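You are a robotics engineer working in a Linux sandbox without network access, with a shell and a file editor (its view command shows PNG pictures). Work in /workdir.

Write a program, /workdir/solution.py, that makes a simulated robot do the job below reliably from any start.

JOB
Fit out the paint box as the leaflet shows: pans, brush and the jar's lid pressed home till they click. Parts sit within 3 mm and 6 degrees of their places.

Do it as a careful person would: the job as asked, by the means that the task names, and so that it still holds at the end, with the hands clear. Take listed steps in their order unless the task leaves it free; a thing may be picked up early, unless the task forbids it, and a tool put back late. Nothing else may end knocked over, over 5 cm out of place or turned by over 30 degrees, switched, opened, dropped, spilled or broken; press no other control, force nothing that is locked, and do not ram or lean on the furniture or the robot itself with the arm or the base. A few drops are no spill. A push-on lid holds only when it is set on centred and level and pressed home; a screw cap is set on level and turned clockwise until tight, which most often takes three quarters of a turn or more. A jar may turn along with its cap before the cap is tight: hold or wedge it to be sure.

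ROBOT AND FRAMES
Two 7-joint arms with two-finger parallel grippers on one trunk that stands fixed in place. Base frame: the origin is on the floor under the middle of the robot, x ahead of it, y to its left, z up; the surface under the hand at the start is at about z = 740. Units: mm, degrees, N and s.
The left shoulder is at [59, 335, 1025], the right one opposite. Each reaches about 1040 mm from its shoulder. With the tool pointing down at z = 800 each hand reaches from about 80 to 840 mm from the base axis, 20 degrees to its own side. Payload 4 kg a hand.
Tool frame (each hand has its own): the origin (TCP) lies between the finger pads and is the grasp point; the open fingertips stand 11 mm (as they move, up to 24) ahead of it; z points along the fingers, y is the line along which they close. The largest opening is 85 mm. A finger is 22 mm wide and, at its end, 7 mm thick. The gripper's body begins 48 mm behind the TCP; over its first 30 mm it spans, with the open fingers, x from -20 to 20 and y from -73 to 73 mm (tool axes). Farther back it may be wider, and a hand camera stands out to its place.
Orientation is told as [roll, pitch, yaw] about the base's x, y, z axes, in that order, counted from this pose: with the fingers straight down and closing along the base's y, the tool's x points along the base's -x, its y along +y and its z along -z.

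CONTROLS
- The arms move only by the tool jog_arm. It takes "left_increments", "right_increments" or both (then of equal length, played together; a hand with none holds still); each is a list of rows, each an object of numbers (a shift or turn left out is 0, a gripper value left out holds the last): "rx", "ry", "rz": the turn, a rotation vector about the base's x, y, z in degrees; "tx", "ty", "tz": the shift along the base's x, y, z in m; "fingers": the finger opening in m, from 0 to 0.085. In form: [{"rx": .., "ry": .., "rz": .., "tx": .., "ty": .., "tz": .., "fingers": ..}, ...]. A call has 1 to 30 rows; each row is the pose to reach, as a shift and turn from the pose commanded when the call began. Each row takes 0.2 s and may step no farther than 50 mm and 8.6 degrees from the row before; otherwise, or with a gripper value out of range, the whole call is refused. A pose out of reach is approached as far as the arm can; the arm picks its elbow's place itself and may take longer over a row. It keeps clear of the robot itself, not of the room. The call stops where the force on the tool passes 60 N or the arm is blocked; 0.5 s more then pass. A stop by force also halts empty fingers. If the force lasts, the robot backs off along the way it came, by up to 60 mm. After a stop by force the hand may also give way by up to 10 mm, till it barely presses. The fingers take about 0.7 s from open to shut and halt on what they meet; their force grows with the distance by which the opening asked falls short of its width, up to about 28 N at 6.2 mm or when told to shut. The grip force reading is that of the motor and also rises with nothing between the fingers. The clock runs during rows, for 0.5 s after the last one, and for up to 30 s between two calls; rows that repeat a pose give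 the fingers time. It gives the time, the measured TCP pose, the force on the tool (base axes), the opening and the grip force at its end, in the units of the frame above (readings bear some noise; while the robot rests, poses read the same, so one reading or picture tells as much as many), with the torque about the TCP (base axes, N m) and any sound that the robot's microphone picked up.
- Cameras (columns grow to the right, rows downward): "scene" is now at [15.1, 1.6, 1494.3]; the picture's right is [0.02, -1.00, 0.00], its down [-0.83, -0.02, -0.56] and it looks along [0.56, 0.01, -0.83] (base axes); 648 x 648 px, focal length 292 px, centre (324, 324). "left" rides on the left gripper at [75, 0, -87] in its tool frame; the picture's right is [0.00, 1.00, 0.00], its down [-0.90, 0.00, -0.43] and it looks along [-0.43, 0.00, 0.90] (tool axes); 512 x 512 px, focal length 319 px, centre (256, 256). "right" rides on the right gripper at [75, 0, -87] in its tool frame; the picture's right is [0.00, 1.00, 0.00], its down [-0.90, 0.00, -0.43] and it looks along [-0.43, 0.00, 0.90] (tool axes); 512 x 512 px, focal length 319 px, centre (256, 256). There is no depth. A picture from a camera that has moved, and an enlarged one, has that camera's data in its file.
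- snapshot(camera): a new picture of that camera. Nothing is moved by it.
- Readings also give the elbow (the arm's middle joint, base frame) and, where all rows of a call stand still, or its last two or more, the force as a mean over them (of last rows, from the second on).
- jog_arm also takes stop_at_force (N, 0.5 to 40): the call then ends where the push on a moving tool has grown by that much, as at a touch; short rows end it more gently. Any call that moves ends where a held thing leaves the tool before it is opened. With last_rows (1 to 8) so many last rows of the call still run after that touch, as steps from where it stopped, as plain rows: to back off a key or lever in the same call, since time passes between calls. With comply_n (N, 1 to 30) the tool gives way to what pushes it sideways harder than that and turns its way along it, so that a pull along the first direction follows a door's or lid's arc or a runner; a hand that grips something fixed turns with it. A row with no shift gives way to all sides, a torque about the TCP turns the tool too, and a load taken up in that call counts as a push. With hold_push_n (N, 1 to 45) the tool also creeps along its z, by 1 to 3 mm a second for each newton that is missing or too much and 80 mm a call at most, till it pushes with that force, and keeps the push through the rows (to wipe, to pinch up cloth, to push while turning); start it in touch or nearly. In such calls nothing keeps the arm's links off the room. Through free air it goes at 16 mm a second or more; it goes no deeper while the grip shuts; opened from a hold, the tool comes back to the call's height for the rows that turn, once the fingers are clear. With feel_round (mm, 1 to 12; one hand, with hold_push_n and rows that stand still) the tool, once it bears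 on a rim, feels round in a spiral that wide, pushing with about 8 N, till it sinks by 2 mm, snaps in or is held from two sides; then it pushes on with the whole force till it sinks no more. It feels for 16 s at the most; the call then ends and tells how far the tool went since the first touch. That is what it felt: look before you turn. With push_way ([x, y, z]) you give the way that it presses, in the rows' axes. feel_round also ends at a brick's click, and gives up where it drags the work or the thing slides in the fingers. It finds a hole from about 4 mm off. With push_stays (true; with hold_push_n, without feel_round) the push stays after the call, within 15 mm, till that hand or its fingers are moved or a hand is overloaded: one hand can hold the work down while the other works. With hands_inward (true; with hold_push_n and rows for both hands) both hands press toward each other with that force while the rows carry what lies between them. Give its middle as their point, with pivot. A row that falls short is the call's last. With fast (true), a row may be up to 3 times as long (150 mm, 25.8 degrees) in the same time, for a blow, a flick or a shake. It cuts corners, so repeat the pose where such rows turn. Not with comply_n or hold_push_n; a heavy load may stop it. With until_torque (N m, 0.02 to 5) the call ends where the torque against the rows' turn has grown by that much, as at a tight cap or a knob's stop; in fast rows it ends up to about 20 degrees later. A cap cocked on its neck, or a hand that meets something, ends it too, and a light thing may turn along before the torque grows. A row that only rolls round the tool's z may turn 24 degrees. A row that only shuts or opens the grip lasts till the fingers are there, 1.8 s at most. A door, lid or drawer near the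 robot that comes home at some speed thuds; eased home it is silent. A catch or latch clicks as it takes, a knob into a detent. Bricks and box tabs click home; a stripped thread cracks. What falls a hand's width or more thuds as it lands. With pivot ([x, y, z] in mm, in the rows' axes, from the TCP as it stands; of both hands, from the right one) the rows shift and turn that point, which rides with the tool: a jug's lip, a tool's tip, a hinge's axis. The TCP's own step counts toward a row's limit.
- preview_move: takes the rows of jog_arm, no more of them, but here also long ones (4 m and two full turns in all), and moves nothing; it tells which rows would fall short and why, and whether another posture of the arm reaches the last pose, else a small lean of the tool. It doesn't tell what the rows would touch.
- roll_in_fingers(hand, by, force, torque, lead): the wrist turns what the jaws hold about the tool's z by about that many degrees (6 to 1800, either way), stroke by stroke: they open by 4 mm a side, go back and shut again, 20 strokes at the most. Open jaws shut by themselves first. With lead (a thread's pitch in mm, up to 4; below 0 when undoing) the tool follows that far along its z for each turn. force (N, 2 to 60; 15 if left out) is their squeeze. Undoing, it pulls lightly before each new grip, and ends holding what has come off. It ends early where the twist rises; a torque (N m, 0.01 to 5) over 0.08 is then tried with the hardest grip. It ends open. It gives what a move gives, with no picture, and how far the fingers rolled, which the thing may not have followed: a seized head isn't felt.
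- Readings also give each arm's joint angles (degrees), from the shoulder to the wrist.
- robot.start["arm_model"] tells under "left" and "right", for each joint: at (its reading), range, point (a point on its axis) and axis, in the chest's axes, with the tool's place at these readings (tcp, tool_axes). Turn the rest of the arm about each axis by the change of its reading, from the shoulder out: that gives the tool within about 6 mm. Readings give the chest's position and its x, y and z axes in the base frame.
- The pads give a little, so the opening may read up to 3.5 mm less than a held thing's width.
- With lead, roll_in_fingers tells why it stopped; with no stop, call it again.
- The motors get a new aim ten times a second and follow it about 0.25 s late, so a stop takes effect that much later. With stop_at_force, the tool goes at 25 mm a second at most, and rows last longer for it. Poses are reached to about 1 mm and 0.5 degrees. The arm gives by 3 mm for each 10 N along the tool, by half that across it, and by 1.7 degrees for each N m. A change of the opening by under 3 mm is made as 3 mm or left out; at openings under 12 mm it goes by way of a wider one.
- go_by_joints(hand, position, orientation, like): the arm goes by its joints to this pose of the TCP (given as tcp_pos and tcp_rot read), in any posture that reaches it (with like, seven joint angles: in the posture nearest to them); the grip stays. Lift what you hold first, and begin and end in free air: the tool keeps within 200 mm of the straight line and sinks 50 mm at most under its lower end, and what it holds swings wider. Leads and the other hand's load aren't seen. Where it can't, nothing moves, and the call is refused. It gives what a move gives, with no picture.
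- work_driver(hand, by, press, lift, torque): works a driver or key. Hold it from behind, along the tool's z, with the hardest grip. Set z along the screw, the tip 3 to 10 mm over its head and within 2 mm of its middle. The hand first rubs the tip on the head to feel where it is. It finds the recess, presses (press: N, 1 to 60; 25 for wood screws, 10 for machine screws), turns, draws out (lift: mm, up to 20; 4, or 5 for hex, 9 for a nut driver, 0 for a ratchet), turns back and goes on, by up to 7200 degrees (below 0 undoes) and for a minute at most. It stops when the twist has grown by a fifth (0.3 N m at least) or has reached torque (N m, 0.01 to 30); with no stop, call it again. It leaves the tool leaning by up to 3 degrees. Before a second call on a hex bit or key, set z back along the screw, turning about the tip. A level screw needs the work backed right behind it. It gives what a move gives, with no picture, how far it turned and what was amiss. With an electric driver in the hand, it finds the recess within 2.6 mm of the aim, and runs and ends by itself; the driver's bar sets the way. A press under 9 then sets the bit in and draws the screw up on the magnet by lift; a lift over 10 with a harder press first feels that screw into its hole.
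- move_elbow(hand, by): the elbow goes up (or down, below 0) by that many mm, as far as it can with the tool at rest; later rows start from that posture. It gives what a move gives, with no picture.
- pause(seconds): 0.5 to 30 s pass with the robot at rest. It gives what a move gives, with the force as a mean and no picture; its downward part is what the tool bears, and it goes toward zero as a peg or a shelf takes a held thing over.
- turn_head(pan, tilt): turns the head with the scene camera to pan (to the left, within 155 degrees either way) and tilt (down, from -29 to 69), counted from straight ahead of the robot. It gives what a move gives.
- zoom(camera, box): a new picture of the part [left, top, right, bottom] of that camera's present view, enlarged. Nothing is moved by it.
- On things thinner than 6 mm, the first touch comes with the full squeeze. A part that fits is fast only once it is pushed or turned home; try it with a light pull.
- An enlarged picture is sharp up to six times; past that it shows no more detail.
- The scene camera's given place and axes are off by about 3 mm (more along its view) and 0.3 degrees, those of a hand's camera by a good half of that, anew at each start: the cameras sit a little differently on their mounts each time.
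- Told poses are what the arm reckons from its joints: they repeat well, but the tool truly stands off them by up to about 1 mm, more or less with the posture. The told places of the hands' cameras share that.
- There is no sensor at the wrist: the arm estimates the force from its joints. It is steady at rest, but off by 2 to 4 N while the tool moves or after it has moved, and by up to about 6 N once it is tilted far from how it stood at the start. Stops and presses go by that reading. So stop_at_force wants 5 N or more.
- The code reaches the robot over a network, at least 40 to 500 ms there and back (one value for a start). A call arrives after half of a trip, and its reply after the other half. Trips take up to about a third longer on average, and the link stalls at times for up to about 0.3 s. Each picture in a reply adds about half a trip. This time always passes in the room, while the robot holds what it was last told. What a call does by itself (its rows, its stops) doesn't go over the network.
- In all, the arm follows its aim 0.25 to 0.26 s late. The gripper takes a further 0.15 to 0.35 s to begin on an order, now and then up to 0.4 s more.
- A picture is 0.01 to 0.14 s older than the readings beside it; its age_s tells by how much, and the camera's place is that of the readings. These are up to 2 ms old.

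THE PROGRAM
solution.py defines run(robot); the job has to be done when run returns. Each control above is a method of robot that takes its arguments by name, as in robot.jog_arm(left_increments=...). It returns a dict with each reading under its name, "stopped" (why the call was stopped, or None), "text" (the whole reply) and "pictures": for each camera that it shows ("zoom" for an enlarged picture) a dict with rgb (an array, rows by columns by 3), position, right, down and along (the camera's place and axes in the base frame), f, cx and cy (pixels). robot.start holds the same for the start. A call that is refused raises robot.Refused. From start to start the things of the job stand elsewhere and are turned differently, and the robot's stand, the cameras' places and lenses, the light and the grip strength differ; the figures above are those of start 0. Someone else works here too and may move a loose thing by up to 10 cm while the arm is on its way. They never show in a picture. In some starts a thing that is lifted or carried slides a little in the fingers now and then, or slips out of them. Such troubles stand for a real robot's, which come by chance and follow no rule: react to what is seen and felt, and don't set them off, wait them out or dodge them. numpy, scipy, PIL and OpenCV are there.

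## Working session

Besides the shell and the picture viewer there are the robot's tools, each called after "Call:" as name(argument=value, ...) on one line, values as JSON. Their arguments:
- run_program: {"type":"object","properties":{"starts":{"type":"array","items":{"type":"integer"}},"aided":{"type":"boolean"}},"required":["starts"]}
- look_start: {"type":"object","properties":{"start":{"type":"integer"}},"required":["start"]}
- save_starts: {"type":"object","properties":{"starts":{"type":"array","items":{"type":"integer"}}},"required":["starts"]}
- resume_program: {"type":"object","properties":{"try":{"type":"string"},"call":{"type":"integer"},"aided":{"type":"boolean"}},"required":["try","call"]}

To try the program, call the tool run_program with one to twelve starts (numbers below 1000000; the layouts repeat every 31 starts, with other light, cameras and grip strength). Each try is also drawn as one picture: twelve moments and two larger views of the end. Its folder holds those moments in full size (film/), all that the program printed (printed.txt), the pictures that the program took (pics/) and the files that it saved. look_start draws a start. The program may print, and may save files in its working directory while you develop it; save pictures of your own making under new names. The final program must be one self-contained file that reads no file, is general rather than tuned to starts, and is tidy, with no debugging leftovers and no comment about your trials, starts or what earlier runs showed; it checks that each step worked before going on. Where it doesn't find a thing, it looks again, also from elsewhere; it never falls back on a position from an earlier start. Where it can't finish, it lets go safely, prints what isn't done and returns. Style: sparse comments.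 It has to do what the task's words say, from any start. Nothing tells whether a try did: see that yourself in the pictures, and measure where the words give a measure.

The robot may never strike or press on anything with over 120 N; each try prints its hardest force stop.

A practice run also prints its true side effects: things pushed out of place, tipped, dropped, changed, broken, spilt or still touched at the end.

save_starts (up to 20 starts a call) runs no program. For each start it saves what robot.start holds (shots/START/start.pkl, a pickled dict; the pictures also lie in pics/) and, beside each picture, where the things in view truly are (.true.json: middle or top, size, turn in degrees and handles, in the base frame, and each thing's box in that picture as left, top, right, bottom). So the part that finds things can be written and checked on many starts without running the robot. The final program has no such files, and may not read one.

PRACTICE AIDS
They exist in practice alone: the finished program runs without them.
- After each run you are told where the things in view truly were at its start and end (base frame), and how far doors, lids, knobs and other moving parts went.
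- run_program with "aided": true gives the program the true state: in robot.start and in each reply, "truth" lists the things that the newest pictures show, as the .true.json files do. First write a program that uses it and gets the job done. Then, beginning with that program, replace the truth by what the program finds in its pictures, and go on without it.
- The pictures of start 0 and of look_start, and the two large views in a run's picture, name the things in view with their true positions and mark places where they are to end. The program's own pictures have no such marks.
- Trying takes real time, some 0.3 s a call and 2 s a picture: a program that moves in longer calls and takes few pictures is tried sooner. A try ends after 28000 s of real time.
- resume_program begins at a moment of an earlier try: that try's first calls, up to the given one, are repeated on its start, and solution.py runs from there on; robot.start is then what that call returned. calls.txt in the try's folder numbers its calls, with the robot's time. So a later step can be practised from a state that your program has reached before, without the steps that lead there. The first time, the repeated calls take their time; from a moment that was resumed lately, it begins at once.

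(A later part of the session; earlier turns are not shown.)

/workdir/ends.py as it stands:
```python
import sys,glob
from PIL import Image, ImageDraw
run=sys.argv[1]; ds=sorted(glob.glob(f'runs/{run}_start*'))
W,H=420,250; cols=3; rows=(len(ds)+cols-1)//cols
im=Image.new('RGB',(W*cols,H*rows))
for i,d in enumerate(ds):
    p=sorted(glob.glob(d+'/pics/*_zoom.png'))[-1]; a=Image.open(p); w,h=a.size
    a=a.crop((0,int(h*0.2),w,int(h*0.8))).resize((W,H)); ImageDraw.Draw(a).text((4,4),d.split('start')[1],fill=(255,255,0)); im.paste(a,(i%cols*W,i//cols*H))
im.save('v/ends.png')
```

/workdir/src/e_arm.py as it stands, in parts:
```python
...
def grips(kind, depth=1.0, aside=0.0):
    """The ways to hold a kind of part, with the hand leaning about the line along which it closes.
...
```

View /workdir/v/ends.png

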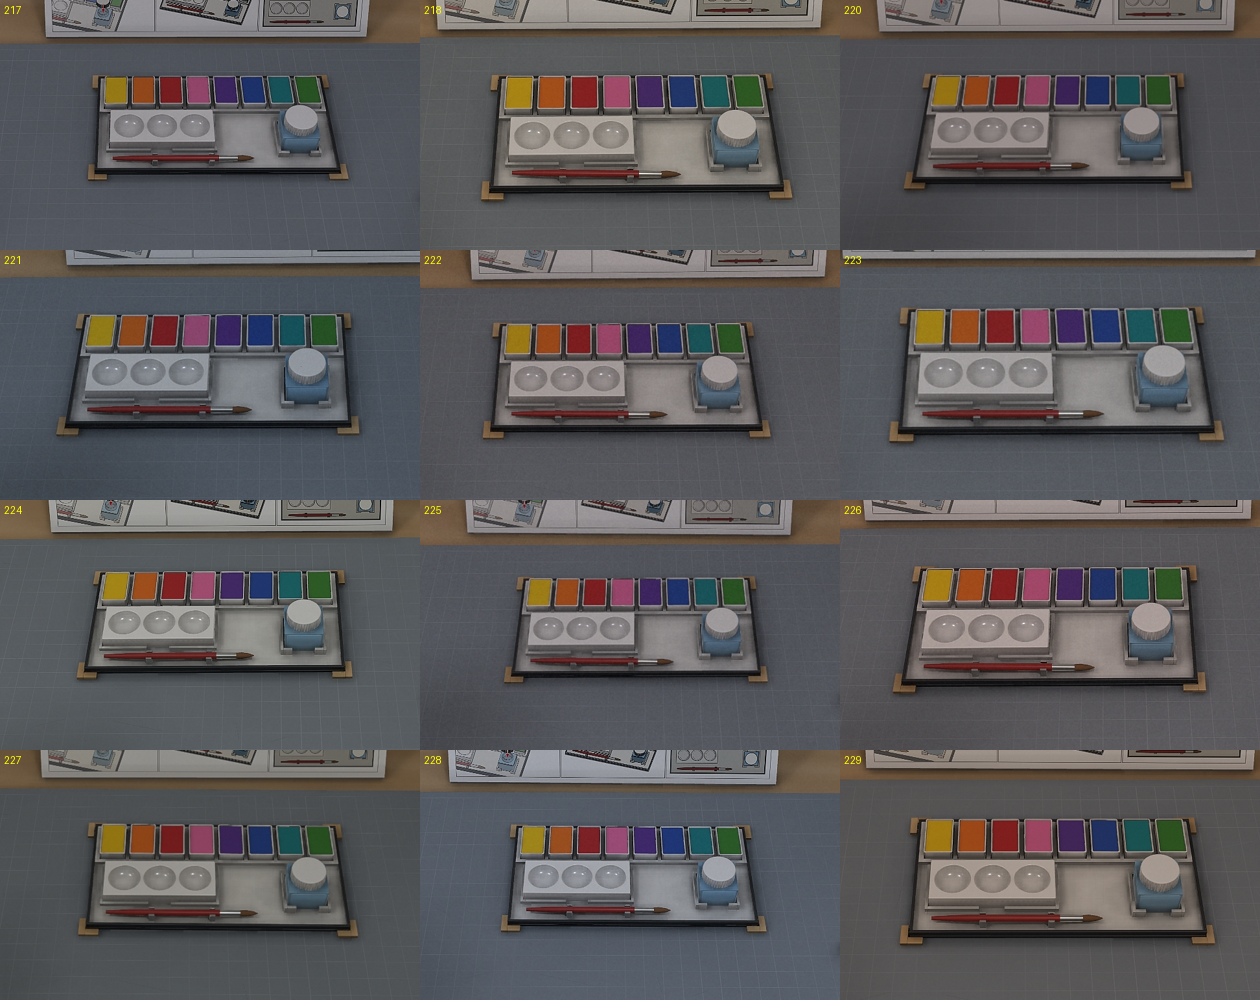

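View /workdir/runs/044_start218/film.png

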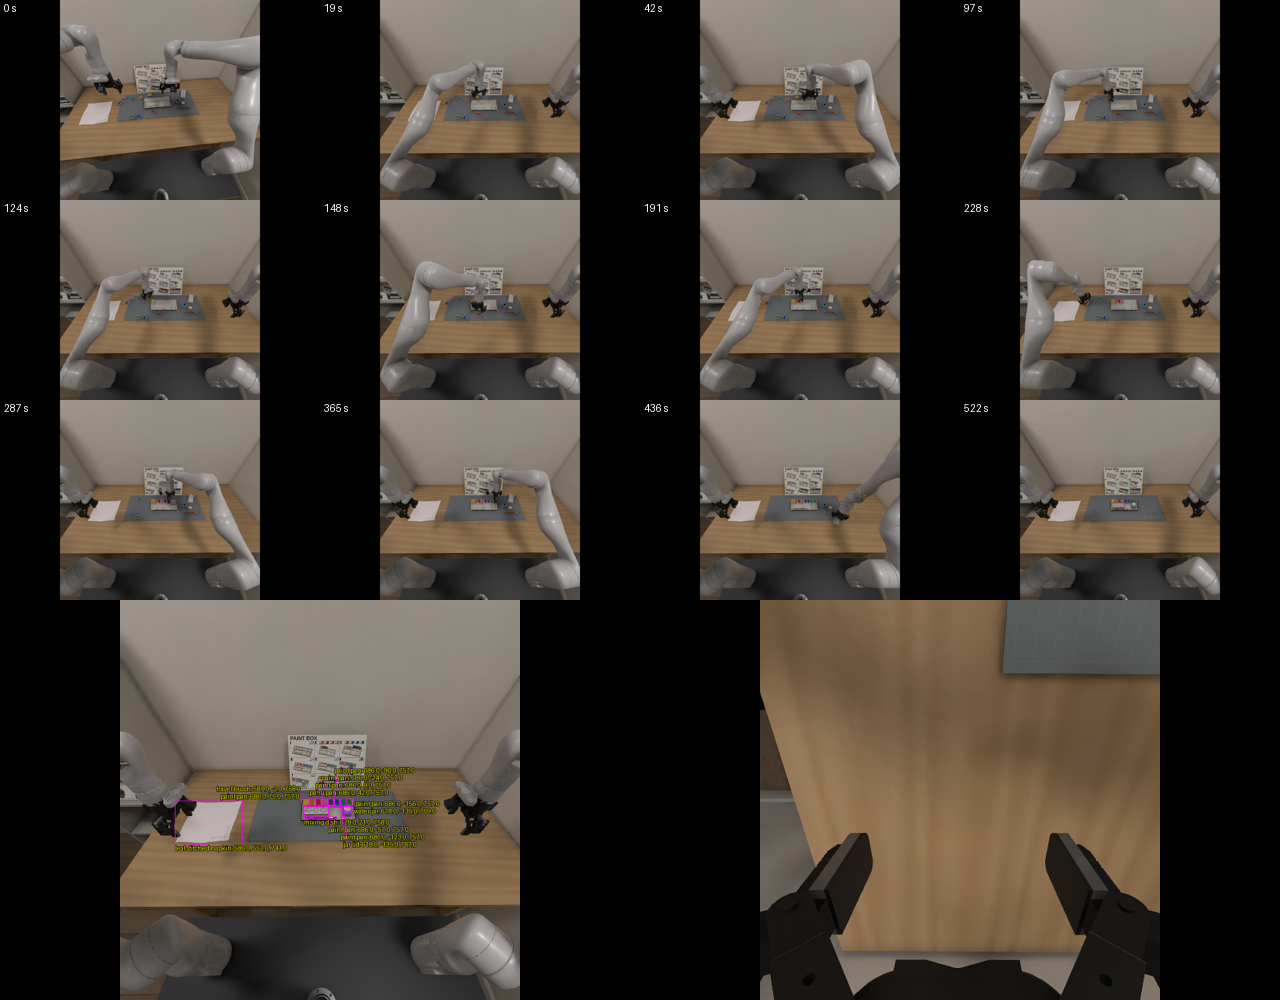

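Call:
run_program(starts=[230,231,232,233,234,235,236,237,238,239,240,241], aided=false)

```text
start 230: the program ran to its end; ended at 531 s after 282 calls; force stops 0; side effects: none; picture: runs/045_start230/film.png
truly, at the start (base frame, mm): mixing dish middle [697.0, -466.0, 754.0], turned 79.0 degrees; water jar middle [632.0, -327.0, 765.0], turned -63.0 degrees; paint pan middle [612.0, 60.0, 753.0], turned -113.0 degrees; paint pan middle [756.0, 4.0, 753.0], turned 39.0 degrees; paint pan middle [484.0, 137.0, 753.0], turned 154.0 degrees; paint pan middle [782.0, 114.0, 753.0], turned 160.0 degrees; paint pan middle [471.0, 242.0, 753.0], turned 170.0 degrees; paint pan middle [468.0, -44.0, 753.0], turned 111.0 degrees; paint pan middle [752.0, 242.0, 753.0], turned 66.0 degrees; paint pan middle [688.0, 226.0, 753.0], turned -3.0 degrees; jar lid middle [624.0, -474.0, 752.0], turned -94.0 degrees; travel brush middle [537.0, -400.0, 758.0], turned -90.0 degrees; teal stitched napkin middle [586.0, 452.0, 741.0], its own corners [[718.0, 331.0, 741.0], [709.0, 575.0, 742.0], [462.0, 568.0, 741.0], [471.0, 324.0, 743.0]], 100% lying open; paint parts board middle [623.0, -140.0, 749.0], turned -90.0 degrees; paint box middle [643.0, -140.0, 753.0], turned -90.0 degrees
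truly, at the end (base frame, mm): mixing dish middle [628.0, -77.0, 758.0], turned 90.0 degrees; water jar middle [617.0, -234.0, 769.0], turned 0.0 degrees; paint pan middle [686.0, -24.0, 757.0], turned -90.0 degrees; paint pan middle [686.0, -57.0, 757.0], turned 90.0 degrees; paint pan middle [685.0, -90.0, 757.0], turned 90.0 degrees; paint pan middle [685.0, -123.0, 757.0], turned 91.0 degrees; paint pan middle [685.0, -156.0, 757.0], turned 89.0 degrees; paint pan middle [685.0, -189.0, 757.0], turned 90.0 degrees; paint pan middle [685.0, -222.0, 757.0], turned 90.0 degrees; paint pan middle [685.0, -255.0, 757.0], turned -90.0 degrees; jar lid middle [617.0, -234.0, 787.0], turned 26.0 degrees; travel brush middle [586.0, -101.0, 758.0], turned -90.0 degrees; teal stitched napkin middle [586.0, 452.0, 741.0], its own corners [[718.0, 331.0, 741.0], [709.0, 575.0, 742.0], [462.0, 568.0, 741.0], [471.0, 324.0, 743.0]], 100% lying open
The paint box is fitted out.

start 231: the program ran to its end; ended at 468 s after 259 calls; force stops 0; side effects: none; picture: runs/045_start231/film.png
truly, at the start (base frame, mm): mixing dish middle [730.0, -367.0, 754.0], turned 129.0 degrees; water jar middle [628.0, -255.0, 765.0], turned -80.0 degrees; paint pan middle [646.0, 156.0, 753.0], turned -80.0 degrees; paint pan middle [756.0, 71.0, 753.0], turned 32.0 degrees; paint pan middle [465.0, 150.0, 753.0], turned -54.0 degrees; paint pan middle [741.0, 354.0, 751.0], turned 63.0 degrees; paint pan middle [560.0, 234.0, 753.0], turned 118.0 degrees; paint pan middle [657.0, 247.0, 753.0], turned -57.0 degrees; paint pan middle [776.0, 266.0, 753.0], turned -88.0 degrees; paint pan middle [638.0, 354.0, 751.0], turned -176.0 degrees; jar lid middle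 [592.0, -361.0, 752.0], turned -162.0 degrees; travel brush middle [537.0, -300.0, 758.0], turned -90.0 degrees; paint parts board middle [623.0, -40.0, 749.0], turned -90.0 degrees; paint box middle [643.0, -40.0, 753.0], turned -90.0 degrees; teal stitched napkin middle [586.0, 552.0, 741.0], its own corners [[718.0, 431.0, 741.0], [709.0, 675.0, 742.0], [462.0, 668.0, 741.0], [471.0, 424.0, 743.0]], 100% lying open
truly, at the end (base frame, mm): mixing dish middle [627.0, 22.0, 758.0], turned 90.0 degrees; water jar middle [617.0, -134.0, 769.0], turned 0.0 degrees; paint pan middle [685.0, 76.0, 757.0], turned -90.0 degrees; paint pan middle [685.0, 43.0, 757.0], turned 90.0 degrees; paint pan middle [685.0, 10.0, 757.0], turned -90.0 degrees; paint pan middle [685.0, -23.0, 757.0], turned 90.0 degrees; paint pan middle [685.0, -56.0, 757.0], turned 90.0 degrees; paint pan middle [685.0, -89.0, 757.0], turned -90.0 degrees; paint pan middle [685.0, -122.0, 757.0], turned -90.0 degrees; paint pan middle [685.0, -155.0, 757.0], turned 90.0 degrees; jar lid middle [617.0, -134.0, 787.0], turned -42.0 degrees; travel brush middle [586.0, -2.0, 758.0], turned -90.0 degrees; teal stitched napkin middle [586.0, 552.0, 741.0], its own corners [[718.0, 431.0, 741.0], [709.0, 675.0, 742.0], [462.0, 668.0, 741.0], [471.0, 424.0, 743.0]], 100% lying open
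pan 8: pan 8 isn't between the fingers as it should be
The paint box is fitted out.

start 232: the program ran to its end; ended at 547 s after 256 calls; force stops 0; side effects: none; picture: runs/045_start232/film.png
truly, at the start (base frame, mm): mixing dish middle [769.0, -296.0, 754.0], turned 101.0 degrees; water jar middle [730.0, -134.0, 765.0], turned -98.0 degrees; paint pan middle [751.0, 155.0, 753.0], turned 165.0 degrees; paint pan middle [707.0, 267.0, 753.0], turned 30.0 degrees; paint pan middle [492.0, 307.0, 753.0], turned -24.0 degrees; paint pan middle [793.0, 322.0, 751.0], turned -103.0 degrees; paint pan middle [508.0, 392.0, 753.0], turned -157.0 degrees; paint pan middle [531.0, 119.0, 753.0], turned -22.0 degrees; paint pan middle [764.0, 456.0, 751.0], turned 13.0 degrees; paint pan middle [555.0, 265.0, 753.0], turned 30.0 degrees; jar lid middle [661.0, -313.0, 752.0], turned -148.0 degrees; travel brush middle [537.0, -200.0, 758.0], turned -90.0 degrees; paint parts board middle [623.0, 60.0, 749.0], turned -90.0 degrees; paint box middle [643.0, 60.0, 753.0], turned -90.0 degrees
truly, at the end (base frame, mm): mixing dish middle [629.0, 122.0, 758.0], turned 90.0 degrees; water jar middle [618.0, -35.0, 769.0], turned 0.0 degrees; paint pan middle [686.0, 175.0, 757.0], turned 90.0 degrees; paint pan middle [686.0, 142.0, 757.0], turned -90.0 degrees; paint pan middle [686.0, 109.0, 757.0], turned -90.0 degrees; paint pan middle [686.0, 76.0, 757.0], turned 91.0 degrees; paint pan middle [686.0, 43.0, 757.0], turned 90.0 degrees; paint pan middle [686.0, 10.0, 757.0], turned -90.0 degrees; paint pan middle [686.0, -23.0, 757.0], turned -90.0 degrees; paint pan middle [686.0, -56.0, 757.0], turned 90.0 degrees; jar lid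 middle [618.0, -35.0, 787.0], turned -27.0 degrees; travel brush middle [587.0, 98.0, 758.0], turned -90.0 degrees; teal stitched napkin middle [586.0, 652.0, 741.0], its own corners [[718.0, 531.0, 741.0], [709.0, 775.0, 742.0], [462.0, 768.0, 741.0], [471.0, 524.0, 743.0]], 100% lying open
mixing dish: the part slipped out of the fingers
The paint box is fitted out.

start 233: the program ran to its end; ended at 487 s after 231 calls; force stops 0; side effects: none; picture: runs/045_start233/film.png
truly, at the start (base frame, mm): mixing dish middle [727.0, -277.0, 754.0], turned -178.0 degrees; water jar middle [622.0, -137.0, 765.0], turned -161.0 degrees; paint pan middle [628.0, 261.0, 753.0], turned -96.0 degrees; paint pan middle [693.0, 258.0, 753.0], turned -120.0 degrees; paint pan middle [600.0, 456.0, 751.0], turned -16.0 degrees; paint pan middle [749.0, 348.0, 753.0], turned 2.0 degrees; paint pan middle [522.0, 107.0, 753.0], turned 163.0 degrees; paint pan middle [495.0, 257.0, 753.0], turned 112.0 degrees; paint pan middle [774.0, 410.0, 753.0], turned -159.0 degrees; paint pan middle [601.0, 373.0, 753.0], turned 6.0 degrees; jar lid middle [587.0, -296.0, 752.0], turned 157.0 degrees; travel brush middle [537.0, -200.0, 758.0], turned -90.0 degrees; paint parts board middle [623.0, 60.0, 749.0], turned -90.0 degrees; paint box middle [643.0, 60.0, 753.0], turned -90.0 degrees
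truly, at the end (base frame, mm): mixing dish middle [628.0, 122.0, 758.0], turned -90.0 degrees; water jar middle [618.0, -35.0, 769.0], turned 180.0 degrees; paint pan middle [686.0, 176.0, 757.0], turned -90.0 degrees; paint pan middle [686.0, 143.0, 757.0], turned -90.0 degrees; paint pan middle [686.0, 110.0, 757.0], turned -90.0 degrees; paint pan middle [686.0, 77.0, 757.0], turned -90.0 degrees; paint pan middle [686.0, 44.0, 757.0], turned 90.0 degrees; paint pan middle [686.0, 11.0, 757.0], turned 90.0 degrees; paint pan middle [686.0, -22.0, 757.0], turned 90.0 degrees; paint pan middle [686.0, -55.0, 757.0], turned -90.0 degrees; jar lid middle [618.0, -35.0, 787.0], turned -170.0 degrees; travel brush middle [587.0, 98.0, 758.0], turned -90.0 degrees; teal stitched napkin middle [586.0, 652.0, 741.0], its own corners [[718.0, 531.0, 741.0], [709.0, 775.0, 742.0], [462.0, 768.0, 741.0], [471.0, 524.0, 743.0]], 100% lying open
pan 2: pan 2 isn't where it was
The paint box is fitted out.

start 234: the program ran to its end; ended at 416 s after 232 calls; force stops 0; side effects: none; picture: runs/045_start234/film.png
truly, at the start (base frame, mm): mixing dish middle [754.0, -259.0, 754.0], turned -134.0 degrees; water jar middle [651.0, -118.0, 765.0], turned -71.0 degrees; paint pan middle [742.0, 242.0, 753.0], turned 127.0 degrees; paint pan middle [755.0, 105.0, 753.0], turned 173.0 degrees; paint pan middle [497.0, 281.0, 753.0], turned -84.0 degrees; paint pan middle [793.0, 385.0, 751.0], turned -7.0 degrees; paint pan middle [495.0, 490.0, 747.0], turned 10.0 degrees; paint pan middle [495.0, 56.0, 753.0], turned -9.0 degrees; paint pan middle [739.0, 317.0, 753.0], turned 93.0 degrees; paint pan middle [601.0, 353.0, 753.0], turned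 110.0 degrees; jar lid middle [578.0, -280.0, 752.0], turned 156.0 degrees; travel brush middle [537.0, -200.0, 758.0], turned -90.0 degrees; paint parts board middle [623.0, 60.0, 749.0], turned -90.0 degrees; paint box middle [643.0, 60.0, 753.0], turned -90.0 degrees
truly, at the end (base frame, mm): mixing dish middle [629.0, 121.0, 758.0], turned -90.0 degrees; water jar middle [619.0, -36.0, 769.0], turned 0.0 degrees; paint pan middle [686.0, 175.0, 757.0], turned 90.0 degrees; paint pan middle [686.0, 142.0, 757.0], turned 90.0 degrees; paint pan middle [686.0, 109.0, 757.0], turned -90.0 degrees; paint pan middle [686.0, 76.0, 757.0], turned -90.0 degrees; paint pan middle [686.0, 43.0, 757.0], turned -90.0 degrees; paint pan middle [686.0, 10.0, 757.0], turned -90.0 degrees; paint pan middle [686.0, -23.0, 757.0], turned 90.0 degrees; paint pan middle [686.0, -56.0, 757.0], turned 90.0 degrees; jar lid middle [619.0, -36.0, 787.0], turned -114.0 degrees; travel brush middle [587.0, 97.0, 758.0], turned -90.0 degrees; teal stitched napkin middle [586.0, 652.0, 741.0], its own corners [[718.0, 530.0, 741.0], [709.0, 774.0, 742.0], [463.0, 768.0, 741.0], [471.0, 524.0, 743.0]], 100% lying open
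The paint box is fitted out.

start 235: the program ran to its end; ended at 439 s after 243 calls; force stops 0; side effects: none; picture: runs/045_start235/film.png
truly, at the start (base frame, mm): mixing dish middle [775.0, -273.0, 754.0], turned 96.0 degrees; water jar middle [617.0, -132.0, 765.0], turned 144.0 degrees; paint pan middle [628.0, 261.0, 753.0], turned -96.0 degrees; paint pan middle [738.0, 245.0, 753.0], turned -146.0 degrees; paint pan middle [672.0, 453.0, 751.0], turned -169.0 degrees; paint pan middle [789.0, 433.0, 752.0], turned 33.0 degrees; paint pan middle [539.0, 454.0, 750.0], turned 102.0 degrees; paint pan middle [550.0, 261.0, 753.0], turned 8.0 degrees; paint pan middle [791.0, 332.0, 752.0], turned 52.0 degrees; paint pan middle [477.0, 173.0, 753.0], turned 175.0 degrees; jar lid middle [666.0, -311.0, 752.0], turned 157.0 degrees; travel brush middle [537.0, -200.0, 758.0], turned -90.0 degrees; paint parts board middle [623.0, 60.0, 749.0], turned -90.0 degrees; paint box middle [643.0, 60.0, 753.0], turned -90.0 degrees
truly, at the end (base frame, mm): mixing dish middle [628.0, 121.0, 758.0], turned 90.0 degrees; water jar middle [617.0, -35.0, 769.0], turned 90.0 degrees; paint pan middle [685.0, 175.0, 757.0], turned -90.0 degrees; paint pan middle [685.0, 142.0, 757.0], turned 90.0 degrees; paint pan middle [685.0, 109.0, 757.0], turned 89.0 degrees; paint pan middle [685.0, 76.0, 757.0], turned -90.0 degrees; paint pan middle [685.0, 43.0, 757.0], turned 90.0 degrees; paint pan middle [685.0, 10.0, 757.0], turned -90.0 degrees; paint pan middle [686.0, -23.0, 757.0], turned -90.0 degrees; paint pan middle [686.0, -56.0, 757.0], turned 90.0 degrees; jar lid middle [617.0, -35.0, 787.0], turned -173.0 degrees; travel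 brush middle [587.0, 97.0, 758.0], turned -90.0 degrees; teal stitched napkin middle [586.0, 652.0, 741.0], its own corners [[718.0, 530.0, 741.0], [709.0, 774.0, 742.0], [463.0, 768.0, 741.0], [471.0, 524.0, 743.0]], 100% lying open
pan 5: pan 5 isn't between the fingers as it should be
The paint box is fitted out.

start 236: the program ran to its end; ended at 453 s after 242 calls; force stops 0; side effects: none; picture: runs/045_start236/film.png
truly, at the start (base frame, mm): mixing dish middle [764.0, -276.0, 754.0], turned -90.0 degrees; water jar middle [629.0, -115.0, 765.0], turned 10.0 degrees; paint pan middle [657.0, 255.0, 753.0], turned -78.0 degrees; paint pan middle [756.0, 222.0, 753.0], turned -47.0 degrees; paint pan middle [699.0, 329.0, 753.0], turned 93.0 degrees; paint pan middle [722.0, 432.0, 753.0], turned -103.0 degrees; paint pan middle [483.0, 414.0, 753.0], turned -8.0 degrees; paint pan middle [576.0, 252.0, 753.0], turned 85.0 degrees; paint pan middle [799.0, 309.0, 751.0], turned 80.0 degrees; paint pan middle [465.0, 217.0, 753.0], turned -101.0 degrees; jar lid middle [611.0, -310.0, 752.0], turned 166.0 degrees; travel brush middle [537.0, -200.0, 758.0], turned -90.0 degrees; paint parts board middle [623.0, 60.0, 749.0], turned -90.0 degrees; paint box middle [643.0, 60.0, 753.0], turned -90.0 degrees; teal stitched napkin middle [586.0, 652.0, 741.0], its own corners [[718.0, 530.0, 741.0], [709.0, 774.0, 742.0], [463.0, 768.0, 741.0], [471.0, 524.0, 743.0]], 100% lying open
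truly, at the end (base frame, mm): mixing dish middle [628.0, 121.0, 758.0], turned -90.0 degrees; water jar middle [618.0, -36.0, 769.0], turned 90.0 degrees; paint pan middle [685.0, 175.0, 757.0], turned -90.0 degrees; paint pan middle [685.0, 142.0, 757.0], turned -90.0 degrees; paint pan middle [686.0, 109.0, 757.0], turned 90.0 degrees; paint pan middle [686.0, 76.0, 757.0], turned -90.0 degrees; paint pan middle [686.0, 43.0, 757.0], turned -90.0 degrees; paint pan middle [686.0, 10.0, 757.0], turned 90.0 degrees; paint pan middle [686.0, -23.0, 757.0], turned -90.0 degrees; paint pan middle [686.0, -56.0, 757.0], turned -90.0 degrees; jar lid middle [618.0, -36.0, 787.0], turned -79.0 degrees; travel brush middle [587.0, 97.0, 758.0], turned -90.0 degrees; teal stitched napkin middle [586.0, 652.0, 741.0], its own corners [[718.0, 530.0, 741.0], [709.0, 774.0, 742.0], [463.0, 768.0, 741.0], [471.0, 524.0, 743.0]], 100% lying open
The paint box is fitted out.

start 237: the program ran to its end; ended at 418 s after 232 calls; force stops 0; side effects: none; picture: runs/045_start237/film.png
truly, at the start (base frame, mm): mixing dish middle [743.0, -307.0, 754.0], turned 167.0 degrees; water jar middle [752.0, -184.0, 765.0], turned 95.0 degrees; paint pan middle [753.0, 9.0, 753.0], turned -51.0 degrees; paint pan middle [759.0, 138.0, 753.0], turned 18.0 degrees; paint pan middle [494.0, 203.0, 753.0], turned -56.0 degrees; paint pan middle [789.0, 228.0, 752.0], turned -162.0 degrees; paint pan middle [626.0, 319.0, 753.0], turned 157.0 degrees; paint pan middle [704.0, 349.0, 751.0], turned -92.0 degrees; paint pan middle [718.0, 223.0, 753.0], turned -83.0 degrees; paint pan middle [533.0, 96.0, 753.0], turned -77.0 degrees; jar lid middle [686.0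, -381.0, 752.0], turned -179.0 degrees; travel brush middle [537.0, -300.0, 758.0], turned -90.0 degrees; paint parts board middle [623.0, -40.0, 749.0], turned -90.0 degrees; paint box middle [643.0, -40.0, 753.0], turned -90.0 degrees
truly, at the end (base frame, mm): mixing dish middle [628.0, 21.0, 758.0], turned -90.0 degrees; water jar middle [618.0, -135.0, 769.0], turned -180.0 degrees; paint pan middle [686.0, 75.0, 757.0], turned -90.0 degrees; paint pan middle [686.0, 42.0, 757.0], turned -90.0 degrees; paint pan middle [686.0, 9.0, 757.0], turned -90.0 degrees; paint pan middle [686.0, -24.0, 757.0], turned 90.0 degrees; paint pan middle [686.0, -57.0, 757.0], turned 90.0 degrees; paint pan middle [686.0, -90.0, 757.0], turned -90.0 degrees; paint pan middle [686.0, -123.0, 757.0], turned -90.0 degrees; paint pan middle [686.0, -156.0, 757.0], turned -90.0 degrees; jar lid middle [618.0, -135.0, 787.0], turned -102.0 degrees; travel brush middle [587.0, -2.0, 758.0], turned -90.0 degrees; teal stitched napkin middle [586.0, 552.0, 741.0], its own corners [[718.0, 431.0, 741.0], [709.0, 675.0, 742.0], [462.0, 668.0, 741.0], [471.0, 424.0, 743.0]], 100% lying open
The paint box is fitted out.

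start 238: the program ran to its end; ended at 531 s after 267 calls; force stops 0; side effects: none; picture: runs/045_start238/film.png
truly, at the start (base frame, mm): mixing dish middle [797.0, -250.0, 752.0], turned 76.0 degrees; water jar middle [614.0, -119.0, 765.0], turned -12.0 degrees; paint pan middle [634.0, 245.0, 753.0], turned 42.0 degrees; paint pan middle [765.0, 167.0, 753.0], turned -168.0 degrees; paint pan middle [524.0, 169.0, 753.0], turned -42.0 degrees; paint pan middle [791.0, 352.0, 752.0], turned -101.0 degrees; paint pan middle [502.0, 233.0, 753.0], turned 121.0 degrees; paint pan middle [486.0, 452.0, 751.0], turned 110.0 degrees; paint pan middle [768.0, 434.0, 753.0], turned 55.0 degrees; paint pan middle [541.0, 365.0, 753.0], turned 83.0 degrees; jar lid middle [644.0, -302.0, 752.0], turned -97.0 degrees; travel brush middle [537.0, -200.0, 758.0], turned -90.0 degrees; paint parts board middle [623.0, 60.0, 749.0], turned -90.0 degrees; paint box middle [643.0, 60.0, 753.0], turned -90.0 degrees; paint box leaflet middle [893.0, 60.0, 873.0], turned -90.0 degrees
truly, at the end (base frame, mm): mixing dish middle [627.0, 121.0, 758.0], turned 90.0 degrees; water jar middle [617.0, -35.0, 769.0], turned 0.0 degrees; paint pan middle [686.0, 175.0, 757.0], turned 90.0 degrees; paint pan middle [686.0, 142.0, 757.0], turned 89.0 degrees; paint pan middle [685.0, 109.0, 757.0], turned -90.0 degrees; paint pan middle [685.0, 76.0, 757.0], turned 90.0 degrees; paint pan middle [685.0, 43.0, 757.0], turned 90.0 degrees; paint pan middle [685.0, 10.0, 757.0], turned 90.0 degrees; paint pan middle [685.0, -23.0, 757.0], turned -90.0 degrees; paint pan middle [685.0, -56.0, 757.0], turned 90.0 degrees; jar lid middle [617.0, -35.0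, 787.0], turned -7.0 degrees; travel brush middle [586.0, 98.0, 758.0], turned -90.0 degrees; teal stitched napkin middle [586.0, 652.0, 741.0], its own corners [[718.0, 530.0, 741.0], [709.0, 774.0, 742.0], [463.0, 768.0, 741.0], [471.0, 524.0, 743.0]], 100% lying open
pan 4: pan 4 isn't between the fingers as it should be
The paint box is fitted out.

start 239: the program ran to its end; ended at 620 s after 290 calls; force stops 0; side effects: none; picture: runs/045_start239/film.png
truly, at the start (base frame, mm): mixing dish middle [645.0, -370.0, 754.0], turned -3.0 degrees; water jar middle [758.0, -126.0, 765.0], turned -2.0 degrees; paint pan middle [742.0, 97.0, 753.0], turned -79.0 degrees; paint pan middle [756.0, -23.0, 753.0], turned 103.0 degrees; paint pan middle [504.0, 183.0, 753.0], turned 121.0 degrees; paint pan middle [769.0, 248.0, 753.0], turned 14.0 degrees; paint pan middle [556.0, 282.0, 753.0], turned 90.0 degrees; paint pan middle [677.0, 334.0, 747.0], turned 143.0 degrees; paint pan middle [739.0, 179.0, 753.0], turned 31.0 degrees; paint pan middle [505.0, -7.0, 753.0], turned 71.0 degrees; jar lid middle [702.0, -447.0, 752.0], turned -7.0 degrees; travel brush middle [537.0, -350.0, 758.0], turned -90.0 degrees; paint parts board middle [623.0, -90.0, 749.0], turned -90.0 degrees; paint box middle [643.0, -90.0, 753.0], turned -90.0 degrees
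truly, at the end (base frame, mm): mixing dish middle [628.0, -28.0, 758.0], turned 90.0 degrees; water jar middle [618.0, -185.0, 769.0], turned 90.0 degrees; paint pan middle [686.0, 25.0, 757.0], turned -90.0 degrees; paint pan middle [686.0, -8.0, 757.0], turned 90.0 degrees; paint pan middle [686.0, -41.0, 757.0], turned 90.0 degrees; paint pan middle [686.0, -74.0, 757.0], turned -90.0 degrees; paint pan middle [686.0, -107.0, 757.0], turned 90.0 degrees; paint pan middle [686.0, -140.0, 757.0], turned 90.0 degrees; paint pan middle [686.0, -173.0, 757.0], turned -90.0 degrees; paint pan middle [686.0, -206.0, 757.0], turned 90.0 degrees; jar lid middle [618.0, -185.0, 787.0], turned 140.0 degrees; travel brush middle [587.0, -52.0, 758.0], turned -90.0 degrees; teal stitched napkin middle [586.0, 502.0, 741.0], its own corners [[718.0, 380.0, 741.0], [709.0, 624.0, 742.0], [463.0, 618.0, 741.0], [471.0, 374.0, 743.0]], 100% lying open
lid: the part slipped out of the fingers
The paint box is fitted out.

start 240: the program ran to its end; ended at 488 s after 277 calls; force stops 0; side effects: none; picture: runs/045_start240/film.png
truly, at the start (base frame, mm): mixing dish middle [736.0, -298.0, 754.0], turned -115.0 degrees; water jar middle [618.0, -244.0, 765.0], turned -57.0 degrees; paint pan middle [761.0, 89.0, 753.0], turned 89.0 degrees; paint pan middle [744.0, 148.0, 753.0], turned -19.0 degrees; paint pan middle [519.0, -40.0, 753.0], turned 110.0 degrees; paint pan middle [795.0, 331.0, 751.0], turned 70.0 degrees; paint pan middle [675.0, 347.0, 752.0], turned -151.0 degrees; paint pan middle [592.0, 348.0, 752.0], turned -8.0 degrees; paint pan middle [785.0, 263.0, 753.0], turned -98.0 degrees; paint pan middle [531.0, 64.0, 753.0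], turned 158.0 degrees; jar lid middle [650.0, -322.0, 752.0], turned 116.0 degrees; travel brush middle [537.0, -300.0, 758.0], turned -90.0 degrees; paint parts board middle [623.0, -40.0, 749.0], turned -90.0 degrees; paint box middle [643.0, -40.0, 753.0], turned -90.0 degrees; teal stitched napkin middle [586.0, 552.0, 741.0], its own corners [[718.0, 430.0, 741.0], [709.0, 674.0, 742.0], [463.0, 668.0, 741.0], [471.0, 424.0, 743.0]], 100% lying open
truly, at the end (base frame, mm): mixing dish middle [627.0, 22.0, 758.0], turned -90.0 degrees; water jar middle [617.0, -136.0, 769.0], turned -90.0 degrees; paint pan middle [685.0, 75.0, 757.0], turned 90.0 degrees; paint pan middle [685.0, 42.0, 757.0], turned -90.0 degrees; paint pan middle [685.0, 9.0, 757.0], turned 90.0 degrees; paint pan middle [685.0, -24.0, 757.0], turned -90.0 degrees; paint pan middle [685.0, -57.0, 757.0], turned 90.0 degrees; paint pan middle [685.0, -90.0, 757.0], turned -90.0 degrees; paint pan middle [685.0, -123.0, 757.0], turned 90.0 degrees; paint pan middle [685.0, -156.0, 757.0], turned 90.0 degrees; jar lid middle [617.0, -136.0, 787.0], turned 146.0 degrees; travel brush middle [586.0, -3.0, 758.0], turned -90.0 degrees; teal stitched napkin middle [586.0, 552.0, 741.0], its own corners [[718.0, 430.0, 741.0], [709.0, 674.0, 742.0], [463.0, 668.0, 741.0], [471.0, 424.0, 743.0]], 100% lying open
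pan 2: pan 2 isn't where it was
The paint box is fitted out.

start 241: the program ran to its end; ended at 456 s after 246 calls; force stops 0; side effects: none; picture: runs/045_start241/film.png
truly, at the start (base frame, mm): mixing dish middle [680.0, -365.0, 754.0], turned -91.0 degrees; water jar middle [726.0, -247.0, 765.0], turned -50.0 degrees; paint pan middle [628.0, 161.0, 753.0], turned -96.0 degrees; paint pan middle [754.0, 106.0, 753.0], turned -174.0 degrees; paint pan middle [604.0, 371.0, 747.0], turned 149.0 degrees; paint pan middle [787.0, 228.0, 752.0], turned 115.0 degrees; paint pan middle [687.0, 335.0, 753.0], turned 18.0 degrees; paint pan middle [526.0, -25.0, 753.0], turned -150.0 degrees; paint pan middle [746.0, 309.0, 753.0], turned 167.0 degrees; paint pan middle [468.0, 288.0, 753.0], turned 17.0 degrees; jar lid middle [600.0, -415.0, 752.0], turned -68.0 degrees; travel brush middle [537.0, -300.0, 758.0], turned -90.0 degrees; paint parts board middle [623.0, -40.0, 749.0], turned -90.0 degrees; paint box middle [643.0, -40.0, 753.0], turned -90.0 degrees; teal stitched napkin middle [586.0, 552.0, 741.0], its own corners [[718.0, 430.0, 741.0], [709.0, 674.0, 742.0], [463.0, 668.0, 741.0], [471.0, 424.0, 743.0]], 100% lying open
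truly, at the end (base frame, mm): mixing dish middle [628.0, 22.0, 758.0], turned -90.0 degrees; water jar middle [619.0, -135.0, 769.0], turned 0.0 degrees; paint pan middle [686.0, 75.0, 757.0], turned -90.0 degrees; paint pan middle [686.0, 42.0, 757.0], turned 90.0 degrees; paint pan middle [686.0, 9.0, 757.0], turned 90.0 degrees; paint pan middle [686.0, -24.0, 757.0], turned 90.0 degrees; paint pan middle [686.0, -57.0, 757.0], turned -90.0 degrees; paint pan middle [686.0, -90.0, 757.0], turned -90.0 degrees; paint pan middle [686.0, -123.0, 757.0], turned 90.0 degrees; paint pan middle [686.0, -156.0, 757.0], turned 90.0 degrees; jar lid middle [619.0, -135.0, 787.0], turned 55.0 degrees; travel brush middle [587.0, -3.0, 758.0], turned -90.0 degrees; teal stitched napkin middle [586.0, 552.0, 741.0], its own corners [[718.0, 430.0, 741.0], [709.0, 674.0, 742.0], [463.0, 668.0, 741.0], [471.0, 424.0, 743.0]], 100% lying open
The paint box is fitted out.
```

```bash
cd /workdir; python3 ends.py 045; grep -l "between the fingers" runs/03[3-9]_*/printed.txt runs/04[0-5]_*/printed.txt; ls runs/045_start235/pics | head -80 | tr '\n' ' '; echo; sed -n 75,125p runs/045_start235/calls.txt | tr '\n' ';'; cat runs/045_start235/printed.txt
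```

```text
runs/033_start134/printed.txt
runs/033_start135/printed.txt
runs/033_start137/printed.txt
runs/033_start176/printed.txt
runs/035_start164/printed.txt
runs/037_start184/printed.txt
runs/038_start184/printed.txt
runs/039_start197/printed.txt
runs/040_start204/printed.txt
runs/040_start211/printed.txt
runs/042_start1/printed.txt
runs/042_start21/printed.txt
runs/045_start231/printed.txt
runs/045_start235/printed.txt
runs/045_start238/printed.txt
000_left.json 000_left.png 000_right.json 000_right.png 000_scene.json 000_scene.png 005_scene.json 005_scene.png 006_zoom.json 006_zoom.png 007_zoom.json 007_zoom.png 010_left.json 010_left.png 013_left.json 013_left.png 017_right.json 017_right.png 020_right.json 020_right.png 023_zoom.json 023_zoom.png 024_zoom.json 024_zoom.png 027_left.json 027_left.png 029_zoom.json 029_zoom.png 036_left.json 036_left.png 037_zoom.json 037_zoom.png 045_left.json 045_left.png 046_zoom.json 046_zoom.png 049_left.json 049_left.png 051_zoom.json 051_zoom.png 058_left.json 058_left.png 059_zoom.json 059_zoom.png 066_left.json 066_left.png 067_zoom.json 067_zoom.png 070_left.json 070_left.png 072_zoom.json 072_zoom.png 078_left.json 078_left.png 079_zoom.json 079_zoom.png 085_left.json 085_left.png 086_zoom.json 086_zoom.png 089_left.json 089_left.png 091_zoom.json 091_zoom.png 098_left.json 098_left.png 099_zoom.json 099_zoom.png 106_left.json 106_left.png 107_zoom.json 107_zoom.png 109_left.json 109_left.png 111_zoom.json 111_zoom.png 119_left.json 119_left.png 121_zoom.json 121_zoom.png 
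75 160.2 s jog_arm;76 161.9 s jog_arm;77 167.1 s jog_arm;78 168.2 s jog_arm;79 168.3 s snapshot;80 168.8 s zoom;81 169.9 s jog_arm;82 172.6 s jog_arm;83 175.8 s jog_arm;84 177.5 s jog_arm;85 178.8 s jog_arm;86 178.9 s snapshot;87 179.5 s zoom;88 183.7 s jog_arm;89 183.8 s snapshot;90 186.1 s jog_arm;91 186.2 s zoom;92 187.6 s jog_arm;93 190.0 s jog_arm;94 191.7 s jog_arm;95 193.1 s jog_arm;96 194.2 s jog_arm;97 195.5 s jog_arm;98 195.6 s snapshot;99 197.3 s jog_arm;100 197.5 s zoom;101 198.6 s jog_arm;102 201.1 s jog_arm;103 203.0 s jog_arm;104 206.9 s jog_arm;105 207.1 s snapshot;106 207.6 s zoom;107 208.8 s jog_arm;108 211.6 s jog_arm;109 215.0 s jog_arm;110 216.2 s jog_arm;111 217.5 s jog_arm;112 217.6 s snapshot;113 218.1 s zoom;114 222.3 s jog_arm;115 222.4 s snapshot;116 224.1 s jog_arm;117 224.2 s zoom;118 225.3 s jog_arm;119 227.8 s jog_arm;120 230.2 s jog_arm;121 234.3 s jog_arm;122 234.4 s snapshot;123 235.0 s zoom;124 236.8 s jog_arm;125 239.4 s jog_arm;pan 5: pan 5 isn't between the fingers as it should be
The paint box is fitted out.
```

View /workdir/v/ends.png

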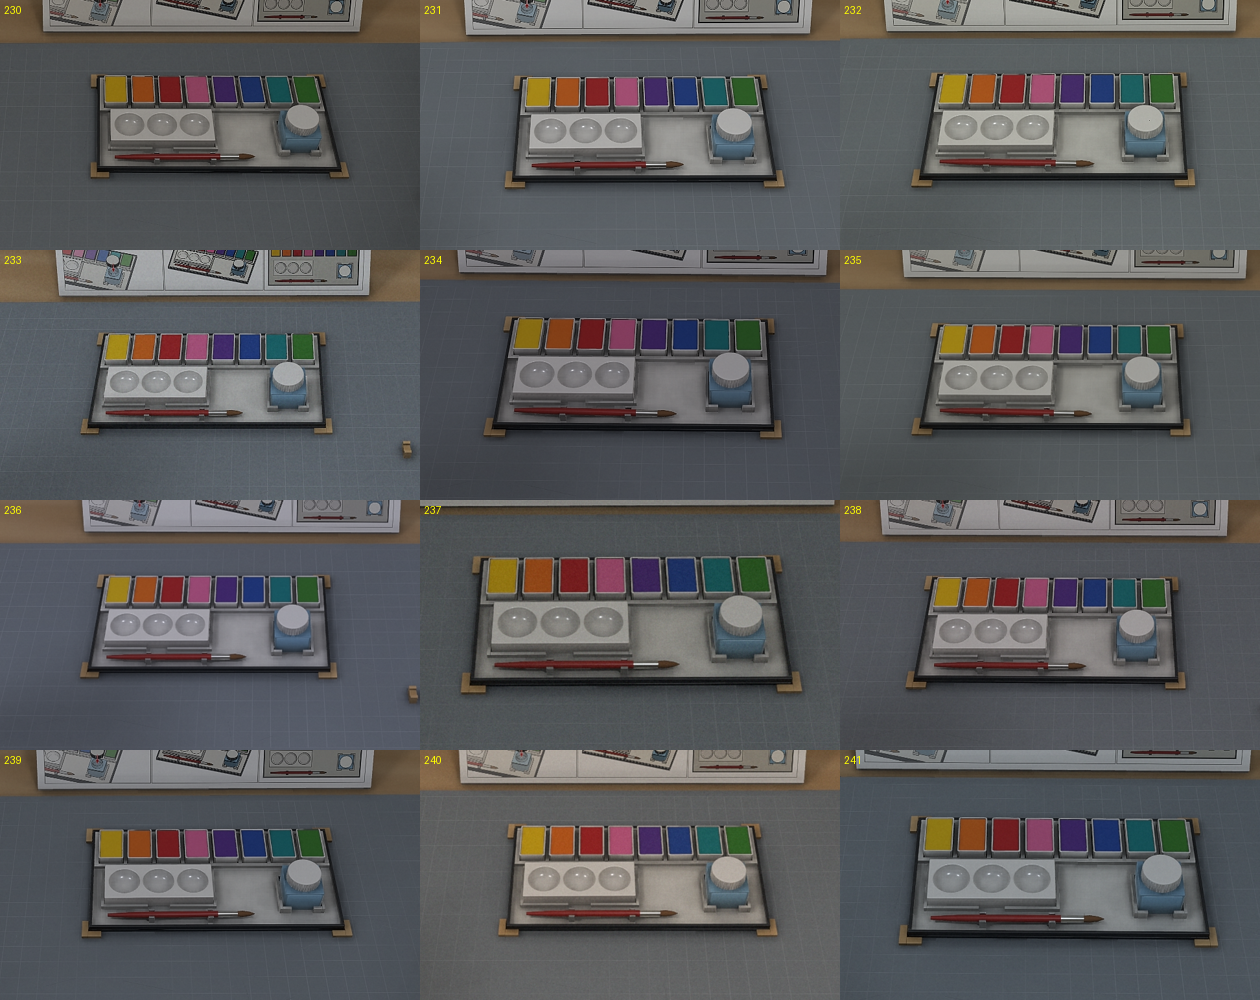

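```bash
cd /workdir; python3 - <<'EOF'
import glob,os
from PIL import Image, ImageDraw
rows=[]
for s in (231,235,238):
    fs=sorted(glob.glob(f'runs/045_start{s}/pics/*.png')); ns=[(int(os.path.basename(f)[:3]),f) for f in fs]
    for i in range(len(ns)-3):
        a,b,c,d=ns[i:i+4]
        if a[0]>25 and 'zoom' not in a[1] and 'zoom' in b[1] and 'zoom' not in c[1] and 'zoom' in d[1] and b[0]-a[0]>=2 and d[0]-c[0]>=2 and c[0]-b[0]<=8:
            print(s,a[0],b[0],c[0],d[0]); rows.append((s,[a,b,c,d]))
im=Image.new('RGB',(4*330,330*len(rows)))
for j,(s,r) in enumerate(rows):
    for i,(n,f) in enumerate(r):
        p=Image.open(f).resize((330,330)); ImageDraw.Draw(p).text((4,4),f'{s} #{n}',fill=(255,255,0)); im.paste(p,(i*330,j*330))
im.save('v/grips.png')
EOF
```

```text
231 180 183 190 193
235 109 111 119 121
```

View /workdir/v/grips.png

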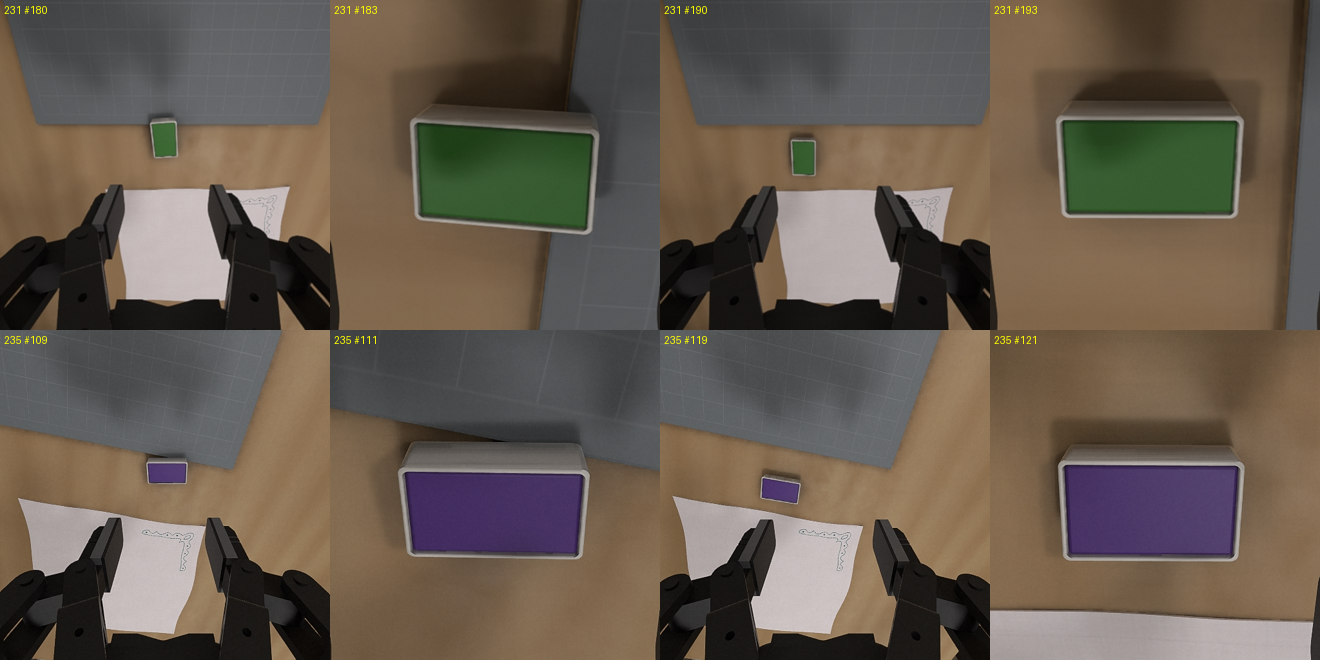

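```bash
cd /workdir; python3 - <<'EOF'
import glob,os
from PIL import Image, ImageDraw
def pics(d): return [(int(os.path.basename(f)[:3]),f) for f in sorted(glob.glob(f'runs/{d}/pics/*.png'))]
rows=[]
for d,lo,hi in (('045_start238',88,125),('045_start233',46,62),('045_start240',46,75),('044_start227',25,45)):
    r=[x for x in pics(d) if lo<=x[0]<=hi][:8]; rows.append((d[-3:],r))
im=Image.new('RGB',(8*200,200*len(rows)))
for j,(s,r) in enumerate(rows):
    for i,(n,f) in enumerate(r):
        p=Image.open(f).resize((200,200)); ImageDraw.Draw(p).text((4,4),f'{s} #{n}',fill=(255,255,0)); im.paste(p,(i*200,j*200))
im.save('v/grips.png')
EOF
```

```text
(no output)
```

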